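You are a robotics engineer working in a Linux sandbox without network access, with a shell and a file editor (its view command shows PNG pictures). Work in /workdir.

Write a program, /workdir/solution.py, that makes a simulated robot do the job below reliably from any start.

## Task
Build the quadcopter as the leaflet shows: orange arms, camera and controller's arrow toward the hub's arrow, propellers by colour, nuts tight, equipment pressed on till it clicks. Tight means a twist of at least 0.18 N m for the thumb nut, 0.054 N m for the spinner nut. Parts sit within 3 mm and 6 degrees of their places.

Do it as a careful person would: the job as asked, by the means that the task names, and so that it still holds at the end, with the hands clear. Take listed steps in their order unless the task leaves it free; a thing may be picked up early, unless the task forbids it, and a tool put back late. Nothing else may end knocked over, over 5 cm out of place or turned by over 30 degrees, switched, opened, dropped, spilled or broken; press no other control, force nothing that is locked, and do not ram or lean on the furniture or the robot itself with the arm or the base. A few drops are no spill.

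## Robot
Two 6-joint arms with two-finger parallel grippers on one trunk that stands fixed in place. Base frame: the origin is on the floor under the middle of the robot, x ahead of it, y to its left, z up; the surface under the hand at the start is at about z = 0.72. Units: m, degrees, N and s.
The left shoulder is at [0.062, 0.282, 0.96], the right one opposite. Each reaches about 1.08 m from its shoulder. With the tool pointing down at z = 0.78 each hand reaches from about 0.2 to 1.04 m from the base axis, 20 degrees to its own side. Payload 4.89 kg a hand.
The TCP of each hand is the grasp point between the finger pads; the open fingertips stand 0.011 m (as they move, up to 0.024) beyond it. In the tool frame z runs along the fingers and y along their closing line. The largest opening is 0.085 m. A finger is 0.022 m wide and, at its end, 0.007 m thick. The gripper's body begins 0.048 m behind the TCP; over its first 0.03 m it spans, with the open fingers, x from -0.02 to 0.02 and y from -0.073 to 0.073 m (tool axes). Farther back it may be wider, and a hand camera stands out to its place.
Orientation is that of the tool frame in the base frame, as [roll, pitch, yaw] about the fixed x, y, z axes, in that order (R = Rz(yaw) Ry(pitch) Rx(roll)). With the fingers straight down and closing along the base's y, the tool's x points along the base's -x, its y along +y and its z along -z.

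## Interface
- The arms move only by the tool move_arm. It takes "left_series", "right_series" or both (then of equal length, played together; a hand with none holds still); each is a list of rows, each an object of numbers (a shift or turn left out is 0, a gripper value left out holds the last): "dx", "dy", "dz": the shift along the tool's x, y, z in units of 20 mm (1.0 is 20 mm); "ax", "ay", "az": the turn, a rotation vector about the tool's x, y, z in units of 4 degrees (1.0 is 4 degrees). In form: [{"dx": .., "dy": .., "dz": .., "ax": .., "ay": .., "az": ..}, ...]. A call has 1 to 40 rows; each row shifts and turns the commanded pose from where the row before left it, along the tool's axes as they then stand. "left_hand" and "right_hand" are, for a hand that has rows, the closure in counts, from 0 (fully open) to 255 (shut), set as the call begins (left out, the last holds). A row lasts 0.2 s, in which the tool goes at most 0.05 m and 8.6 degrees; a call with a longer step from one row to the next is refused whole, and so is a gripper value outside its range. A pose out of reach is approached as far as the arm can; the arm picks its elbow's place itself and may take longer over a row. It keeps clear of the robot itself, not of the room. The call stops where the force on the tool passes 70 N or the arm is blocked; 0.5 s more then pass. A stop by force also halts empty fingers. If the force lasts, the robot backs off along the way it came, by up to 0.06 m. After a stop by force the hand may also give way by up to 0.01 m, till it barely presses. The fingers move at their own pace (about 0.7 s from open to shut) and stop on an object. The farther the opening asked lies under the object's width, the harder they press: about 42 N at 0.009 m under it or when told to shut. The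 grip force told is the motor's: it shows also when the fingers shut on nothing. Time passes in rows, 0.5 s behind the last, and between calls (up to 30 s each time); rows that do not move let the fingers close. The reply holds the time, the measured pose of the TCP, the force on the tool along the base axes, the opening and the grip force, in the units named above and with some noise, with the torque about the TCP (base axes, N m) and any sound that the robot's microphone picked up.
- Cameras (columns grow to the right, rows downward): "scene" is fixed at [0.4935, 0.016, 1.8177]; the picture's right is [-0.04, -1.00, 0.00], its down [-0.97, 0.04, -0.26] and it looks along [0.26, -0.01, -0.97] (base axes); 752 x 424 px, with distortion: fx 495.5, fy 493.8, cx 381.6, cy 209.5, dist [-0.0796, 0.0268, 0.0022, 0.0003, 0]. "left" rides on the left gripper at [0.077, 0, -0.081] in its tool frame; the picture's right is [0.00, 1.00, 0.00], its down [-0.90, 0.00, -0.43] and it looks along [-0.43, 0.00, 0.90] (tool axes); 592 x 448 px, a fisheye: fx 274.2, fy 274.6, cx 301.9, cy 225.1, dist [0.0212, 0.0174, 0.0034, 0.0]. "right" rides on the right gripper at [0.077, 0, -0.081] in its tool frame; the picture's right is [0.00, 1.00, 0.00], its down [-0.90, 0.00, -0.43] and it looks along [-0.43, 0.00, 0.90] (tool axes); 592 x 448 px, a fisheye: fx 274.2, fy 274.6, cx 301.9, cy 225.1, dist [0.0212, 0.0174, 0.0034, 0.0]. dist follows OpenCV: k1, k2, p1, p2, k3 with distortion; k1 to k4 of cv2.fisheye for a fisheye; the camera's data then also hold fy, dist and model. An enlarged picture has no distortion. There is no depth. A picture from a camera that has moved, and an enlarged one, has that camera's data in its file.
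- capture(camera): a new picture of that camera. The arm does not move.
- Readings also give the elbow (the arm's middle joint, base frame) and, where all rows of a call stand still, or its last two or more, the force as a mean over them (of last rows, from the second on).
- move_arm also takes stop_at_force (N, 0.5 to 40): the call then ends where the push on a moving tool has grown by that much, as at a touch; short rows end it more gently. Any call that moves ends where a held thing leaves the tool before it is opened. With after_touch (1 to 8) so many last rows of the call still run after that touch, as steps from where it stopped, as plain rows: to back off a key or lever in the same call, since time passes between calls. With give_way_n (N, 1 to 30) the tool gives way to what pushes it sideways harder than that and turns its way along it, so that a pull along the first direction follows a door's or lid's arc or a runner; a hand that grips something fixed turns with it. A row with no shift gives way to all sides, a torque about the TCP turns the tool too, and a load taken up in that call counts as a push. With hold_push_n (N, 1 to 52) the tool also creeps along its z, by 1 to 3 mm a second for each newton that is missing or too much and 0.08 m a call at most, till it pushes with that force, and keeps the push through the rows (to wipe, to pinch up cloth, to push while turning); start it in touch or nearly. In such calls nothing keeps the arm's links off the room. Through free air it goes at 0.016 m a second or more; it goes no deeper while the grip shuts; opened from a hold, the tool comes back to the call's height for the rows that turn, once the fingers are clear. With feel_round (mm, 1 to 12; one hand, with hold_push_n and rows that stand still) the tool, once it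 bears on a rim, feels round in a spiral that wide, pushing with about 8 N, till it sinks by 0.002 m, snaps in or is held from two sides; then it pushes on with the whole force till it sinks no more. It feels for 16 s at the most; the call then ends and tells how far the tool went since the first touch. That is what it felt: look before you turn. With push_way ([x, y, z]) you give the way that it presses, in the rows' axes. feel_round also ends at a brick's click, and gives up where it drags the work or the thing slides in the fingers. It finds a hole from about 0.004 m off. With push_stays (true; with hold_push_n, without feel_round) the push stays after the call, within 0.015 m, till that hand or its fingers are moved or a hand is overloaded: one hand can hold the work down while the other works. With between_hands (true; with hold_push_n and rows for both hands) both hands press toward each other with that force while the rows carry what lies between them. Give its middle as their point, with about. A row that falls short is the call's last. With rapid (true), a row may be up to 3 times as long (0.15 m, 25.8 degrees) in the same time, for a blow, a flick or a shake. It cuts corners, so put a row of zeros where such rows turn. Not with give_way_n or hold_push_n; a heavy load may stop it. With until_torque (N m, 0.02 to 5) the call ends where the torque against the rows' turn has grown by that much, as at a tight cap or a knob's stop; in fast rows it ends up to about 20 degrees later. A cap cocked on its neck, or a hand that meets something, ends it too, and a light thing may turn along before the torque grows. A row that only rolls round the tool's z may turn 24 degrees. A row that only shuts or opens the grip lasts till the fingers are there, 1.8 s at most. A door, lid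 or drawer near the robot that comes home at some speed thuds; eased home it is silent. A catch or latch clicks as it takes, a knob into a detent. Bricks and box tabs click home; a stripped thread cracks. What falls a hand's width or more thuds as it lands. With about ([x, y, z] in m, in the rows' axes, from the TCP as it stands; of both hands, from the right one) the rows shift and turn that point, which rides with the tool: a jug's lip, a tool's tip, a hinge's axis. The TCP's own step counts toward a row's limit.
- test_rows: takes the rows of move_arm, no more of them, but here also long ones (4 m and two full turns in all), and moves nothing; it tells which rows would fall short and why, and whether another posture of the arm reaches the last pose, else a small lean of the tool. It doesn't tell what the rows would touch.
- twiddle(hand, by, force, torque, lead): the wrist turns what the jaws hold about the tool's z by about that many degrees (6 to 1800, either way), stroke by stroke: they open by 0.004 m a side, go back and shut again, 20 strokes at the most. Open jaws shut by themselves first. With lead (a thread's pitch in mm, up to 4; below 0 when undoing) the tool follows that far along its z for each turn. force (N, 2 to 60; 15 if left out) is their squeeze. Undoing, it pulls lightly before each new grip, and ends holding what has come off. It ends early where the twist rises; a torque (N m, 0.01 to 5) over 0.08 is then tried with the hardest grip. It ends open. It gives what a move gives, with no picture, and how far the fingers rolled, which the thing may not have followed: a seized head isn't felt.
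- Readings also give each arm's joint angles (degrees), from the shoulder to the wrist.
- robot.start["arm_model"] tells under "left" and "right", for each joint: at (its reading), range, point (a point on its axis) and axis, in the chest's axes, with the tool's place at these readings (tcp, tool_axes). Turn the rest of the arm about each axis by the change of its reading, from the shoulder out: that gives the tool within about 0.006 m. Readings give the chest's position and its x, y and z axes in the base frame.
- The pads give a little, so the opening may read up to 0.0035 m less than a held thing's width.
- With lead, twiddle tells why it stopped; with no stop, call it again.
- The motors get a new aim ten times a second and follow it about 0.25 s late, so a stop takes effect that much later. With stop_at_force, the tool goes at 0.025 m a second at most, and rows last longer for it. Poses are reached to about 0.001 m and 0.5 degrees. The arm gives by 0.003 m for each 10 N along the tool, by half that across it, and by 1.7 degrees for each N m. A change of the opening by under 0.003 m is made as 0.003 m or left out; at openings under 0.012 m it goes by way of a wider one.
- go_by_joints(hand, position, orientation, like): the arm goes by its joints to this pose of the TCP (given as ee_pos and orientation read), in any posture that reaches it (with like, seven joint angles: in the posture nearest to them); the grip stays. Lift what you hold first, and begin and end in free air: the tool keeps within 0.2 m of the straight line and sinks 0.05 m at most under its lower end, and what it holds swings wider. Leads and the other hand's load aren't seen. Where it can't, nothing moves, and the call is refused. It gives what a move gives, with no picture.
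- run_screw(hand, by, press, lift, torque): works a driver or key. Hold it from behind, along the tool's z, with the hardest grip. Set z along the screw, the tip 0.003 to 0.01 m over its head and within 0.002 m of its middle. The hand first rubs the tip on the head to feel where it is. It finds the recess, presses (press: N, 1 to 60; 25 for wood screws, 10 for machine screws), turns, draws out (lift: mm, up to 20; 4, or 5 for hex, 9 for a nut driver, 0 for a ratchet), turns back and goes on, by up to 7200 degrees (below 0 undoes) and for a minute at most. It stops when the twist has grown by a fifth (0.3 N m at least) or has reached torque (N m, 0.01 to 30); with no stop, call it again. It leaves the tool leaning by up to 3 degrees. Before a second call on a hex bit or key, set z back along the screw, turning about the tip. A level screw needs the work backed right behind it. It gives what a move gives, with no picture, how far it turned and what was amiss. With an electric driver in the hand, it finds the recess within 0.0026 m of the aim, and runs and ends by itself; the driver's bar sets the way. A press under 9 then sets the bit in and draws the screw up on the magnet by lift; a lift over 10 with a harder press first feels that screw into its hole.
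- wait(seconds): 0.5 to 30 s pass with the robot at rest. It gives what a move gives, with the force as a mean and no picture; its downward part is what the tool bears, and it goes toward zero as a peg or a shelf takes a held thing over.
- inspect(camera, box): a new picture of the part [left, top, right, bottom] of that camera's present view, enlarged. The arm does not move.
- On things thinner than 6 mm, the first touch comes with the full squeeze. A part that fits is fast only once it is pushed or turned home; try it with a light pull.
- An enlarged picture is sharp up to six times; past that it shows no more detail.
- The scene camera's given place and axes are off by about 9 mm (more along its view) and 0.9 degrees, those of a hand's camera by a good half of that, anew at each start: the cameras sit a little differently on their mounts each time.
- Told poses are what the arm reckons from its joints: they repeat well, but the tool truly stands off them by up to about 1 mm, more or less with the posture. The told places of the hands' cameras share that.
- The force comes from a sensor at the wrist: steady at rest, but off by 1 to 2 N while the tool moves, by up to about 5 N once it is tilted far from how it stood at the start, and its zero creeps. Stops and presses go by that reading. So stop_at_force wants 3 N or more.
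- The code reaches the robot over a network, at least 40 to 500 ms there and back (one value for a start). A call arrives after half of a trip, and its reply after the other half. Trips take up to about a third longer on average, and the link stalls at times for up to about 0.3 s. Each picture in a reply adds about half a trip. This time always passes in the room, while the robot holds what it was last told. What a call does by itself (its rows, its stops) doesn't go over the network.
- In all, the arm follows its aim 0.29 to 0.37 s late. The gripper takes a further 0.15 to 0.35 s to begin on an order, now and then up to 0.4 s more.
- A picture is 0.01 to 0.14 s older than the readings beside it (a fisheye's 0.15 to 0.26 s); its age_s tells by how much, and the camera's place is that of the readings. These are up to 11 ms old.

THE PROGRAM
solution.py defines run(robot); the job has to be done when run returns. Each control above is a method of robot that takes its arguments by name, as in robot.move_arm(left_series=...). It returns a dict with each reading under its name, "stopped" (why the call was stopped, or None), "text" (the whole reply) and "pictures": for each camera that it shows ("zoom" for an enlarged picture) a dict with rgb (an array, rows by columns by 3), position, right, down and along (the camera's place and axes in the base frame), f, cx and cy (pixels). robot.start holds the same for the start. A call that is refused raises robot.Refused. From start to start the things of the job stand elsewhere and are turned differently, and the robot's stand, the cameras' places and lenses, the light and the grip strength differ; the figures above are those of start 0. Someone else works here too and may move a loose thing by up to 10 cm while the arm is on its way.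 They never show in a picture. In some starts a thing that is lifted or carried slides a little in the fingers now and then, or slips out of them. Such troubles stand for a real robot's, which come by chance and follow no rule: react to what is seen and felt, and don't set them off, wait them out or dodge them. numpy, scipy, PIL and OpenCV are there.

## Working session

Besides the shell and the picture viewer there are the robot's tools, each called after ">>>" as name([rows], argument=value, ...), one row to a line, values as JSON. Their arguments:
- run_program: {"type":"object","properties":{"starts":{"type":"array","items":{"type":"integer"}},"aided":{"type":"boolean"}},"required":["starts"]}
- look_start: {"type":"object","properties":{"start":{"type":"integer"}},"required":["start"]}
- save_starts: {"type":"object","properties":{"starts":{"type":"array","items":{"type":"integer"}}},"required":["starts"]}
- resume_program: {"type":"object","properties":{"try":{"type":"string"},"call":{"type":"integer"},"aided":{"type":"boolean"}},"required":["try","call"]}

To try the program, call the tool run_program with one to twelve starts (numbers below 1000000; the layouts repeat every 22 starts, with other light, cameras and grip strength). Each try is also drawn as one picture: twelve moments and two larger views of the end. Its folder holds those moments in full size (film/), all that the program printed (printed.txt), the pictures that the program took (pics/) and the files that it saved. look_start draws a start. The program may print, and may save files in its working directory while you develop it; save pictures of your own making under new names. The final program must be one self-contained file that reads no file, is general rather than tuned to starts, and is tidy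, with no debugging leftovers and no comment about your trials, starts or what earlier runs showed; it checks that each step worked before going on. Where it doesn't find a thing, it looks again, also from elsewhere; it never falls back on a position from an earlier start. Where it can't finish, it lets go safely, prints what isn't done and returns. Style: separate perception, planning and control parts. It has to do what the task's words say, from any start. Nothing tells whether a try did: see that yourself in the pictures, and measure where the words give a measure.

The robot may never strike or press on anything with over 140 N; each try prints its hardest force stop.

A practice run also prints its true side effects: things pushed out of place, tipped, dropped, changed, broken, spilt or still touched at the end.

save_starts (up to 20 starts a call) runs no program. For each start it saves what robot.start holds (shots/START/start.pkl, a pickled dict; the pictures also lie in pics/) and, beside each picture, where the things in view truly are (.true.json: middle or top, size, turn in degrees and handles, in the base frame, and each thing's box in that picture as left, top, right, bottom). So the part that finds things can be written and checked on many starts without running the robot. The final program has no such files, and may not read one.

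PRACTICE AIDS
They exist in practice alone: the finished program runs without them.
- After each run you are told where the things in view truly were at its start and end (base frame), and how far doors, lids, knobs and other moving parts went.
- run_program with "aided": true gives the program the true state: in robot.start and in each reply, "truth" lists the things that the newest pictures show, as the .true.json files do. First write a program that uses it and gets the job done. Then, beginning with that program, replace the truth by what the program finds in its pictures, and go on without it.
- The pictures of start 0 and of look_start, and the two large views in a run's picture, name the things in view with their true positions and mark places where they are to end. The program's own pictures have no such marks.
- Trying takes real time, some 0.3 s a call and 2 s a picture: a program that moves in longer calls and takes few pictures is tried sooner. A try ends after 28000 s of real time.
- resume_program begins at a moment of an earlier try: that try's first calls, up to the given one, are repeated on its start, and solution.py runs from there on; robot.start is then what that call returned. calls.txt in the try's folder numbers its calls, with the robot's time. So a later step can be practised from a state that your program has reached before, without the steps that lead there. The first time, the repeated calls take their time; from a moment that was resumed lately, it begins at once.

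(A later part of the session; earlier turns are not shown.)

```bash
cd /workdir && cat src/h_build.py
```

```text
# ======================================================================================
# Control: looking, and moving parts about
# ======================================================================================

SURVEY = ((0.50, 0.33, 0), (0.74, 0.36, 0), (0.82, 0.36, 22), (0.76, 0.10, 8), (0.52, 0.08, 0))


class Handler:
    """Works with one hand at a time, while the other waits at its home."""

    def __init__(self, robot):
        self.hands, self.refused = {side: Hand(robot, side) for side in SIDES}, robot.Refused
        self.linkages = {side: hand.linkage for side, hand in self.hands.items()}
        self.bench, self.site, self.lost, self.surveys, self.bad_grips = Bench(), None, True, 0, []
        for hand, other in itertools.permutations(self.hands.values()):
            hand.linkage.keep_off = np.vstack([other.linkage.solve(other.home)[2][0], other.home[:3, 3]])

    def terrain(self, *without):
        return Terrain(self.bench.bodies(*without), self.bench.leftovers)

    def travel(self, hand, goal, opening=None):
        """Takes a hand, with what it holds, round all obstacles to a pose."""
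        terrain, wide = self.terrain(hand.hold and hand.hold.thing), max(hand.opening, opening or 0)
        load = carry(hand.hold.pose, load_points(hand.hold.thing.kind)) if hand.hold else np.zeros((0, 3))
        for stops in ([hand.pose, goal], [hand.pose, shift(0.1, -0.3 * hand.home[1, 3], -0.05) @ hand.home, goal]):
            paths = [plan_path(hand.linkage, terrain, A, B, wide, load) for A, B in zip(stops, stops[1:])]
            if all(path is not None for path in paths):
                return hand.follow(np.concatenate(paths), opening)
        raise Setback(f'there is no free way for the {hand.side} hand')

    def park(self, hand):
        if hand.is_at(hand.home):
            return
        if hand.pose[2, 3] > 0.95 and self.bench.leaflet is None:
            hand.move(hand.home, opening=WIDEST)
        else:
            self.travel(hand, hand.home, WIDEST)

    def other(self, hand):
        return next(other for other in self.hands.values() if other is not hand)

    def engage(self, side):
        """The hand that is to work, once the other is out of its way."""
        self.park(self.other(self.hands[side]))
        return self.hands[side]

    def survey(self):
        """Looks the whole table over with both hands' cameras, from other places each time."""
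        offset = np.array([-0.02, 0.04, -0.02]) * (self.surveys % 3)
        self.surveys += 1
        views = {side: [] for side in SIDES}
        for side, sign in zip(SIDES, (1, -1)):
            hand = self.engage(side)
            self.park(hand)
            for x, y, lean in SURVEY:
                hand.move(shift(([x, y, 1.0] + offset) * [1, sign, 1]) @ turn(Y, -lean) @ DOWN, opening=WIDEST)
                views[side].append(hand.look_round())
            hand.move(hand.home)
        if not self.bench.take_stock(sum(views.values(), [])):
            raise Setback('the leaflet or the build is not to be seen', lost=True)
        fresh = [side for side in SIDES if self.hands[side].mount is CAMERA_MOUNT]
        for side in fresh:
            self.calibrate(self.engage(side))
            for view in views[side]:
                view.camera = view.tool @ self.hands[side].mount
        if fresh:
            self.bench.take_stock(sum(views.values(), []))
        self.lost = False

    def calibrate(self, hand):
        """Finds where a hand's camera truly sits, by looking at the hub from several sides."""
        hub = next((thing for thing in self.bench.loose if thing.kind is HUB), None)
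        if hub is None:
            raise Setback('the hub is not to be seen', lost=True)
        views = []
        for tool in varied_views(hand.linkage, self.terrain(), hub.middle, 0.21, hand.joints, 5, turning=0.8)[0]:
            self.travel(hand, tool, WIDEST)
            views.append(hand.look_at(hub.middle, 75 * MM))
        mount, T, fit = fit_mount(views, HUB.shape, hub.pose) if len(views) > 2 else (None, None, 0)
        if fit < 0.45:
            raise Setback(f'the {hand.side} camera does not show the hub as it should', lost=True)
        hand.mount, hub.pose = mount, T

    def look_closely(self, point, radius, count=2):
        """Enlarged pictures of a place from different sides, by the hand that gets there best."""
        terrain = self.terrain()
        above = np.r_[point[:2], TABLE + terrain.near[cell_of(point)] + 2 * MM]
        plans = {side: varied_views(hand.linkage, terrain, above, 0.15 + radius / 2, hand.joints, count, turning=0)
                 for side, hand in self.hands.items()}
        hand, views = self.engage(min(plans, key=lambda side: plans[side][1])), []
        for tool in plans[hand.side][0]:
            self.travel(hand, tool, WIDEST)
            views.append(hand.look_at(point, radius))
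        return views

    def examine(self, thing):
        views = self.look_closely(thing.middle, thing.kind.shape.radius + 15 * MM, 3 if thing.astray else 2)
        if views:
            self.bench.study(views, thing)

    def plan(self, thing, goals, costs, seating=False, askew=False):
        """A transfer of a part to one of the goals, unlike those that have failed; or None."""
        if not thing.step and is_roofed(thing, [part.body for part in self.bench.built]):
            return None
        terrain = self.terrain(thing)
        options = (transfer for transfer in transfers(thing, goals, costs, self.linkages, terrain, seating, askew)
                   if not any(is_near(transfer.tool_for(thing.pose), tool, 6 * MM, 20) for tool in self.bad_grips))
        return first_workable(thing, options, self.linkages, terrain, {side: hand.home for side, hand in self.hands.items()})

    def plan_grip(self, thing):
        """A way to take hold of a part of the build where it sits; or None."""
        return self.plan(thing, thing.pose[None], np.zeros(1), seating=True)

    @staticmethod
    def gaps(thing, others):
        """How far some parts are from a part, seen from above."""
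        distances = distance_to(footprint(*thing.body))
        return np.array([distances[cell_of(carry(other.pose, other.kind.shape.wire))].min() for other in others])

    def neighbours(self, thing, reach):
        """The other loose parts within a reach of a part, the nearest first."""
        others = [other for other in self.bench.loose if other is not thing]
        gaps = self.gaps(thing, others)
        return [others[k] for k in np.argsort(gaps) if gaps[k] < reach]

    def size_up(self, thing):
        """Makes sure how a part and those close to it lie."""
        for other in self.neighbours(thing, 30 * MM) + [thing]:
            if not other.examined:
                self.examine(other)
        if not thing.examined:
            raise Setback(f'the {thing.kind.name} is not where it was seen', lost=True)

    def reach_for(self, thing, transfer):
        """Brings a hand's open fingers round a part.  Gives the hand, and the pose that it was to reach."""
        hand, kind = self.engage(transfer.side), thing.kind
        self.travel(hand, backed(transfer.tool_for(thing.pose), LOOK_BACK), transfer.opening)
        view = hand.look_at(thing.middle, kind.shape.radius + 8 * MM)
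        slack = (2 * MM, 2 * MM, 0.05 * MM, 0.05, 0.05, 2)
        T, fit = track([view], kind.shape, thing.pose, slack, self.bench.bodies(thing), 4 * MM, 3)
        if fit < SEEN:
            raise Setback(f'the {kind.name} is not where it was seen')
        thing.pose, tool = T, transfer.tool_for(T)
        hand.move(backed(tool, 35 * MM), step=15 * MM)
        if hand.feel(tool, step=5 * MM, force=6) > 2.5 * MM:
            self.bad_grips.append(tool)
            hand.back_off()
            raise Setback(f'the fingers met something on their way to the {kind.name}')
        return hand, tool

    def take(self, thing, transfer):
        """Picks a part up.  Gives the hand that holds it."""
        thing.examined = False
        hand, tool = self.reach_for(thing, transfer)
        missed = (inverse(tool) @ hand.pose)[:3, 3] * [1, 0, 1]
        hand.set_fingers(0)
        hold = Hold(thing, shift(-missed) @ inverse(transfer.grip), max(transfer.width, hand.opening))
        widest = transfer.opening if transfer.skew else transfer.width + 2 * MM
        if not (transfer.width - 4.5 * MM < hand.opening < widest and self.sight_grip(hand, hold, abs(transfer.skew) * MM)):
            self.bad_grips.append(tool)
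            hand.set_fingers(transfer.opening)
            hand.back_off()
            raise Setback(f'the fingers did not close on the {thing.kind.name} as they should')
        hand.hold = hold
        hand.move(shift(0, 0, LIFT) @ hand.pose, step=10 * MM)
        return hand

    def sight_grip(self, hand, hold, reach):
        """Corrects the pose of a part in the fingers before it is lifted.  Tells whether it is seen there.

        reach: how far the closing jaws may have pushed it along themselves.
        """
        shape, T, others = hold.thing.kind.shape, hand.pose @ hold.pose, self.bench.bodies(hold.thing)
        view, along = hand.look_at(carry(T, shape.middle), shape.radius + 8 * MM + reach / 2), np.cross(hand.pose[:3, 1], Z)
        T = hunt([view], shape, T, np.array([shift(d * along) @ T for d in np.arange(-reach, reach + MM, MM)]), others, MM)[0]
        T, fit = track([view], shape, T, (2 * MM, 2 * MM, 0.3 * MM, 0.7, 0.7, 2), others, 2.5 * MM, 4)
        hold.pose = inverse(hand.pose) @ T
        return fit > SEEN

    def sight_held(self, hand, view):
        """Corrects the pose of a carried part by a picture.  Tells whether it still sits well in the fingers."""
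        hold, down = hand.hold, -hand.pose[2, :3]
        pads = hand.pose @ shift(0, 0, tip_reach(hold.width) - 5 * MM) @ turn(Y, bearing([down[2], down[0]]))
        found, fit = track_held(view, hold.thing.kind.shape, hand.pose @ hold.pose, pads, self.bench.bodies(hold.thing))
        if fit > SEEN:
            hold.pose = inverse(hand.pose) @ found
        return fit > 2 * SEEN

    def set_down(self, hand, goal, height=LIFT):
        """Carries a held part to a height over its goal on the table, and feels its way down."""
        hold, shape = hand.hold, hand.hold.thing.kind.shape
        self.travel(hand, shift(0, 0, height) @ goal @ inverse(hold.pose))
        self.sight_held(hand, hand.look_at(carry(goal, shape.middle) + height * Z, shape.radius + 8 * MM))
        tool = goal @ inverse(hold.pose)
        hand.move(shift(0, 0, height - 5 * MM) @ tool)
        if hand.feel(shift(0, 0, 10 * MM) @ tool, step=5 * MM, force=6) > 3 * MM or hand.lower(tool) > 9 * MM:
            self.bench.leftovers[footprint(shape, goal)] = LIFT
            raise Setback(f'something lies where the {hold.thing.kind.name} was to be put', lost=True)
        hold.thing.pose, hold.thing.astray = goal, False
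        hand.release()
        hand.back_off()

    def free_spots(self, thing):
        occupied = self.bench.leftovers > 0
        for body in self.bench.bodies(thing) + ([] if self.site is None else [(whole_shape(), self.site)]):
            occupied = occupied | footprint(*body)
        return free_spots(occupied, self.bench.table, thing.kind.shape.radius, self.site[:3, 3])

    def relocate(self, thing, rests, facing, askew):
        """Moves a part to a free spot, where it is to lie in one of some ways.  Tells whether that can be done."""
        spots = self.free_spots(thing)
        transfer = rests and spots and self.plan(thing, *resting_goals(thing, rests, spots, facing), askew=askew)
        if transfer:
            self.set_down(self.take(thing, transfer), transfer.goal)
        return bool(transfer)

    def slide_build(self, stray):
        """Draws the build away from a part that has fallen too near to it.  Tells whether that can be done."""
        built, terrain = self.bench.built, self.terrain(*self.bench.built)
        handles = [thing for thing in built if thing.kind in (ORANGE_ARM, BLACK_ARM)] or built
        grips = [(handle, transfer) for handle in handles if (transfer := self.plan_grip(handle))]
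        shifts = slides(built, stray, self.terrain(stray, *built), self.bench.table)
        for by, (handle, transfer) in itertools.product(shifts[:20], grips):
            tools = np.array([shift(share * by) @ transfer.tool_for(handle.pose) for share in np.linspace(0, 1, 15)])
            spare = terrain.postures(self.linkages[transfer.side], np.vstack([tools, backed(tools, LOOK_BACK)]))[1]
            if spare.min() > 1 and terrain.room(tools, transfer.opening).min() > 0:
                break
        else:
            return False
        stray.examined, self.lost = False, True
        hand = self.reach_for(handle, transfer)[0]
        hand.set_fingers(0)
        start = hand.pose
        hand.feel(shift(by) @ start, step=5 * MM, force=12)
        moved = shift((hand.pose - start)[:3, 3] * [1, 1, 0])
        self.bench.correct(built, moved)
        hand.set_fingers(transfer.opening)
        hand.back_off()
        self.site, self.lost = moved @ self.site, False
        return True

    def stage(self, thing, facing=None, make_room=True):
        """Moves a part to where it is easier to take: upright if that can be, else more so, else as it lies."""
        self.size_up(thing)
        rests = thing.kind.rests
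        better = [rest for rest in rests[1:] if tilt_of(rest) < tilt_of(thing.pose) - 30]
        same = min(rests, key=lambda rest: abs(tilt_of(rest) - tilt_of(thing.pose)))
        choices = ((rests[:1], False), (better, False), ([same], True))
        if any(self.relocate(thing, choice, facing, askew) for choice, askew in choices):
            return
        if self.bench.built and self.gaps(thing, self.bench.built).min() < 50 * MM and self.slide_build(thing):
            return
        near = self.neighbours(thing, 60 * MM)
        if not (make_room and near):
            raise Setback(f'there is no way to take the {thing.kind.name}', lost=True)
        self.stage(near[0], make_room=False)

    def put_away(self, hand):
        """Sets a held part down on a free spot, turning it as little as can be."""
        thing, T = hand.hold.thing, hand.pose @ hand.hold.pose
        rests = [rest @ twin for rest in thing.kind.rests for twin in thing.kind.twins()]
        rest = min(rests, key=lambda rest: angle_between(rest[2, :3], T[2, :3]))
        goals, costs = resting_goals(thing, [rest], self.free_spots(thing), None)
        tools, terrain = goals @ inverse(hand.hold.pose), self.terrain(thing)
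        joints, spare = terrain.postures(hand.linkage, tools)
        costs = costs + strain(joints, spare) + abs(joints - hand.joints).max(1) / 60 + lean_cost(tools) + 100 * (spare < 3)
        self.set_down(hand, goals[costs.argmin()], max(HIGH - tools[costs.argmin(), 2, 3], LIFT))


# ======================================================================================
# Control: the building steps
# ======================================================================================

PIN_PLAY = 2.5


class Builder(Handler):
    def choose(self, kind):
        """The loose part of a kind that is to go on next: one that lies astray, else the nearest."""
        things = [thing for thing in self.bench.loose if thing.kind is kind]
        if not things:
            raise Setback(f'no {kind.name} is to be seen', lost=True)
        middle = np.zeros(3) if self.site is None else self.site[:3, 3]
        return min(things, key=lambda thing: (not thing.astray, length(thing.middle - middle)))

    def suits_both_hands(self, site):
        """Whether either hand could hold the deck at a site while the other turns the thumb nut."""
        bodies = [(step.kind.shape, site @ step.on_hub) for step in STEPS if step.number < 3]
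        terrain = Terrain(bodies + [(LEAFLET, self.bench.leaflet)], self.bench.leftovers)
        deck, on_nut = site @ shift(0, 0, 29 * MM), shift(site[:3, 3] + 68 * MM * Z) @ DOWN
        return all(plan_steadying(deck, on_nut, worker.linkage, helper.linkage, helper.home, terrain)
                   for worker, helper in itertools.permutations(self.hands.values()))

    def clear_site(self):
        """Chooses where to build, and takes away what lies there."""
        hub = self.choose(HUB)
        others = [thing for thing in self.bench.loose if thing is not hub]
        if self.site is None:
            fixed = (self.bench.leftovers > 0) | footprint(LEAFLET, self.bench.leaflet)
            sites = rank_sites(fixed, others, self.bench.table, self.linkages)
            self.site = next(filter(self.suits_both_hands, sites[:12]), sites[0])
        distances = distance_to(footprint(whole_shape(), self.site))
        for _ in range(3 * len(others)):
            in_way = [thing for thing in self.bench.loose if thing is not hub
                      and distances[footprint(*thing.body)].min() < 22 * MM]
            if not in_way:
                break
            self.stage(in_way[0])

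    def fetch(self, step):
        """Takes up a step's part so that it can be put on.  Gives the hand, and the seat in the carrier's frame."""
        thing, twins = self.choose(step.kind), step.seat @ np.array(step.kind.twins())
        for _ in range(5):
            self.size_up(thing)
            frame = self.bench.part(step.carrier).pose if step.carrier else self.site
            transfer = not thing.astray and self.plan(thing, frame @ twins, np.zeros(len(twins)), seating=True)
            if transfer:
                return self.take(thing, transfer), inverse(frame) @ transfer.goal
            self.stage(thing, bearing((frame @ step.seat)[:3, 0]))
        raise Setback(f'there is no way to put the {step.kind.name} on', lost=True)

    def place_hub(self, step):
        self.clear_site()
        hand, _ = self.fetch(step)
        hub = hand.hold.thing
        self.set_down(hand, self.site)
        self.size_up(hub)
        if not is_near(hub.pose, self.site, 10 * MM, 8):
            raise Setback('the hub does not stand where it was put')
        self.bench.build_in(hub, step)

    def put_on(self, step):
        """Puts a step's part on its seat, makes it fast and lets go."""
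        hand, seat = self.fetch(step)
        kind, thing = step.kind, hand.hold.thing
        self.seat(hand, step, seat)
        thing.gap = kind.thread.travel if kind.thread else 0.0
        thing.pose = shift(0, 0, thing.gap) @ self.bench.part(step.carrier).pose @ seat
        if kind.snaps:
            self.snap_on(hand)
            thing.examined = True
        elif not kind.thread:
            hand.release()
        self.bench.build_in(thing, step)
        hand.hold, self.lost = None, True
        if kind.thread:
            self.run_down(hand, thing, 1)
            self.tighten(hand, thing)
        self.leave(hand, thing)

    def leave(self, hand, thing):
        """Draws the hand off a part that it has put on, and looks whether that and the build are in place."""
        hand.back_off()
        hand.set_fingers(WIDEST)
        views = [hand.look_at(thing.middle, max(thing.kind.shape.radius, 35 * MM) + 15 * MM)]
        self.lost = not self.bench.sight_anchors(views, thing.step, [thing.body], 5 * MM)
        thing.examined |= not self.lost and self.bench.sits(views, thing)

    def confirm(self, thing):
        """Takes a second look at a part that was not seen to sit in its place."""
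        views = self.look_closely(thing.middle, max(thing.kind.shape.radius, 35 * MM) + 20 * MM)
        if not self.bench.sight_anchors(views, thing.step, [thing.body], 8 * MM):
            raise Setback('the build is not where it was', lost=True)
        thing.examined = self.bench.sits(views, thing)
        if not thing.examined:
            self.bench.take_out(thing)
            raise Setback(f'the {thing.kind.name} does not sit in its place', lost=True)

    def aim(self, hand, step, seat, gap, reach):
        """Looks at the held part and its seat from a gap above it.  Gives the tool's pose with the part seated."""
        hold, carrier = hand.hold, self.bench.part(step.carrier)
        focus = step.kind.shape.middle * Z
        view = hand.look_at([carry(hand.pose @ hold.pose, focus), carry(carrier.pose @ seat, focus)], step.kind.focus + gap / 3)
        firm = self.sight_held(hand, view)
        if not self.bench.sight_anchors([view], step, [(step.kind.shape, hand.pose @ hold.pose)], reach):
            raise Setback('the build is not where it was', lost=True)
        if not firm:
            raise Setback(f'the {step.kind.name} sits badly in the fingers')
        return carrier.pose @ seat @ inverse(hold.pose)

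    def seat(self, hand, step, seat):
        """Lowers the held part till it rests on its seat, its catches or its thread."""
        kind, carrier = step.kind, self.bench.part(step.carrier)
        touch = kind.thread.travel if kind.thread else 0.8 * MM if kind.snaps else 0.0
        self.travel(hand, shift(0, 0, kind.hover + LIFT) @ carrier.pose @ seat @ inverse(hand.hold.pose))
        tool = self.aim(hand, step, seat, kind.hover + LIFT, 10 * MM)
        for offset in (0, MM, -MM):
            hand.feel(shift(0, 0, kind.hover + 4 * MM) @ tool, step=5 * MM, force=6)
            tool = self.aim(hand, step, seat, kind.hover, 2.5 * MM) @ shift(offset, 0, 0)
            hand.move(shift(0, 0, kind.hover) @ tool)
            if hand.lower(tool) - touch < (1.6 * MM if kind.snaps else 2.5 * MM):
                return
            hand.move(shift(0, 0, kind.hover) @ hand.pose, step=5 * MM)
        raise Setback(f'the {kind.name} does not go onto its seat')

    def snap_on(self, hand):
        """Presses a part home: in the grip, else with the shut fingertips.  Without a click, a light pull tells."""
        hold, clicked = hand.hold, hand.press(26)
        start, opening = hand.pose, hold.width + RELEASE_OPENING
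        hand.release()
        if clicked:
            return
        top = carry(hold.thing.pose, hold.thing.kind.shape.points)[:, 2].max()
        over = shift(0, 0, top + tip_reach(0) - start[2, 3]) @ start
        hand.move(shift(0, 0, 12 * MM) @ over, step=10 * MM)
        hand.set_fingers(0)
        hand.lower(over)
        clicked = hand.press(45)
        hand.move(shift(0, 0, 12 * MM) @ over, step=10 * MM)
        hand.set_fingers(opening)
        if clicked:
            return
        hand.move(start, step=5 * MM)
        hand.set_fingers(0)
        if hand.feel(shift(0, 0, 5 * MM) @ start, MM, 3.5) < MM:
            hand.hold = hold
            raise Setback(f'the {hold.thing.kind.name} does not click home')
        hand.set_fingers(opening)

    @contextlib.contextmanager
    def deck_held(self, worker, nut):
        """Has the other hand hold the deck, so that the build does not turn along with the thumb nut.

        The nut drags the hub to the end of its play between the arms; the hand turns it back to the middle.
        """
        helper, deck = self.other(worker), self.bench.part(nut.step.carrier)
        plan = nut.kind is THUMB_NUT and len(self.bad_grips) < 4 and plan_steadying(
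            deck.pose, worker.pose, worker.linkage, helper.linkage, helper.home, self.terrain(deck, nut))
        if not plan:
            yield
            return
        grip, on_nut = plan
        self.bad_grips.append(deck.pose @ grip)
        worker.move(worker.pose @ turn(Z, rotation_vector(inverse(worker.pose) @ on_nut)[2] / 2), on_nut)
        try:
            self.travel(helper, backed(deck.pose @ grip, LOOK_BACK), DECK_WIDTH + SPARE_OPENING)
            view = helper.look_at(carry(deck.pose @ grip, 40 * MM * Z), 55 * MM)
            if not self.bench.sight_anchors([view], nut.step, [nut.body, worker.body], 3 * MM):
                raise Setback('the build is not where it was', lost=True)
            helper.move(backed(deck.pose @ grip, 30 * MM), step=15 * MM)
            if helper.feel(deck.pose @ grip, step=5 * MM, force=6) > 2.5 * MM:
                raise Setback('the fingers met something on their way to the deck', lost=True)
            helper.set_fingers(0)
            back = about(deck.pose[:3, 3], turn(Z, PIN_PLAY))
            helper.move(back @ helper.pose, step=2 * MM)
            self.bench.correct([deck], back)
            yield
        finally:
            helper.set_fingers(DECK_WIDTH + SPARE_OPENING)
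            helper.back_off()
            self.park(helper)

    def run_down(self, hand, nut, turns):
        """Turns the nut between a hand's fingers on, till it is tight or has made so many turns."""
        thread, start, gap = nut.kind.thread, hand.pose, nut.gap
        turned, stiff = 0.0, 0
        while nut.gap and turned < turns and stiff < 3:
            turned += max(hand.twiddle(2, thread), 0.03)
            ended, left = hand.stopped, max(gap - turned * thread.pitch, 0.01 * MM)
            if hand.opening < 0.8 * nut.kind.pinches[0].width:
                self.bench.take_out(nut)
                raise Setback(f'the {nut.kind.name} is no longer between the fingers', lost=True)
            nut.pose, nut.gap = shift(0, 0, left - nut.gap) @ nut.pose, left
            hand.move(shift(0, 0, left - gap) @ start)
            stiff += bool(ended)
            if ended and left < thread.travel / 4 and ('torque asked' in ended or stiff == 3):
                nut.gap, nut.examined = 0.0, True

    def tighten(self, hand, nut):
        """Tightens a nut that has caught its thread.  One that will not be tightened is undone again."""
        thread = nut.kind.thread
        with self.deck_held(hand, nut):
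            self.run_down(hand, nut, nut.gap / thread.pitch + 3)
            if not nut.gap:
                return
            hold = Hold(nut, inverse(hand.pose) @ nut.pose, nut.kind.pinches[0].width)
            nut.gap = min(nut.gap + hand.twiddle(-5, thread) * thread.pitch, thread.travel)
            if hand.opening < hold.width + 2 * MM:
                self.bench.take_out(nut)
                hand.hold = hold
                hand.move(shift(0, 0, LIFT) @ hand.pose, step=5 * MM)
        raise Setback(f'the {nut.kind.name} did not run down its thread', lost=True)

    def return_to(self, nut):
        """Finishes a nut that was left loose on its thread."""
        transfer, nut.examined = self.plan_grip(nut), False
        if not transfer:
            raise Setback(f'there is no way to take the {nut.kind.name}', lost=True)
        hand, self.lost = self.reach_for(nut, transfer)[0], True
        self.tighten(hand, nut)
        self.leave(hand, nut)

    def collect(self):
        """After a setback, takes the hands clear and leaves nothing in them."""
        for hand in self.hands.values():
            if self.lost or hand.hold:
                hand.retreat()
        for hand in self.hands.values():
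            if hand.hold:
                self.put_away(self.engage(hand.side))

    def do(self, step):
        """Does one step of the leaflet and checks it."""
        self.collect()
        if self.lost:
            self.survey()
        if not self.bench.part(step):
            (self.put_on if step.carrier else self.place_hub)(step)
        thing = self.bench.part(step)
        if not thing.examined:
            self.confirm(thing)
        if thing.gap:
            self.return_to(thing)
        self.bad_grips = []

    def finish(self):
        self.collect()
        for hand in self.hands.values():
            self.park(hand)

    def persist(self, task, name, tries):
        """Takes a task up again after each setback.  Tells whether it was done."""
        for _ in range(tries):
            try:
                task()
                return True
            except (Setback, self.refused) as setback:
                self.lost |= getattr(setback, 'lost', True)
                print(f'{name}: {setback}.')
        return False


def run(robot):
    builder = Builder(robot)
    for step in STEPS:
        if not builder.persist(functools.partial(builder.do, step), f'Step {step.number}', 10):
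            break
    builder.persist(builder.finish, 'Finishing', 4)
    undone = STEPS[sum(thing.examined and not thing.gap for thing in builder.bench.built):]
    if undone:
        print('Not done: ' + ', '.join(f'{step.kind.name} (step {step.number})' for step in undone) + '.')
```

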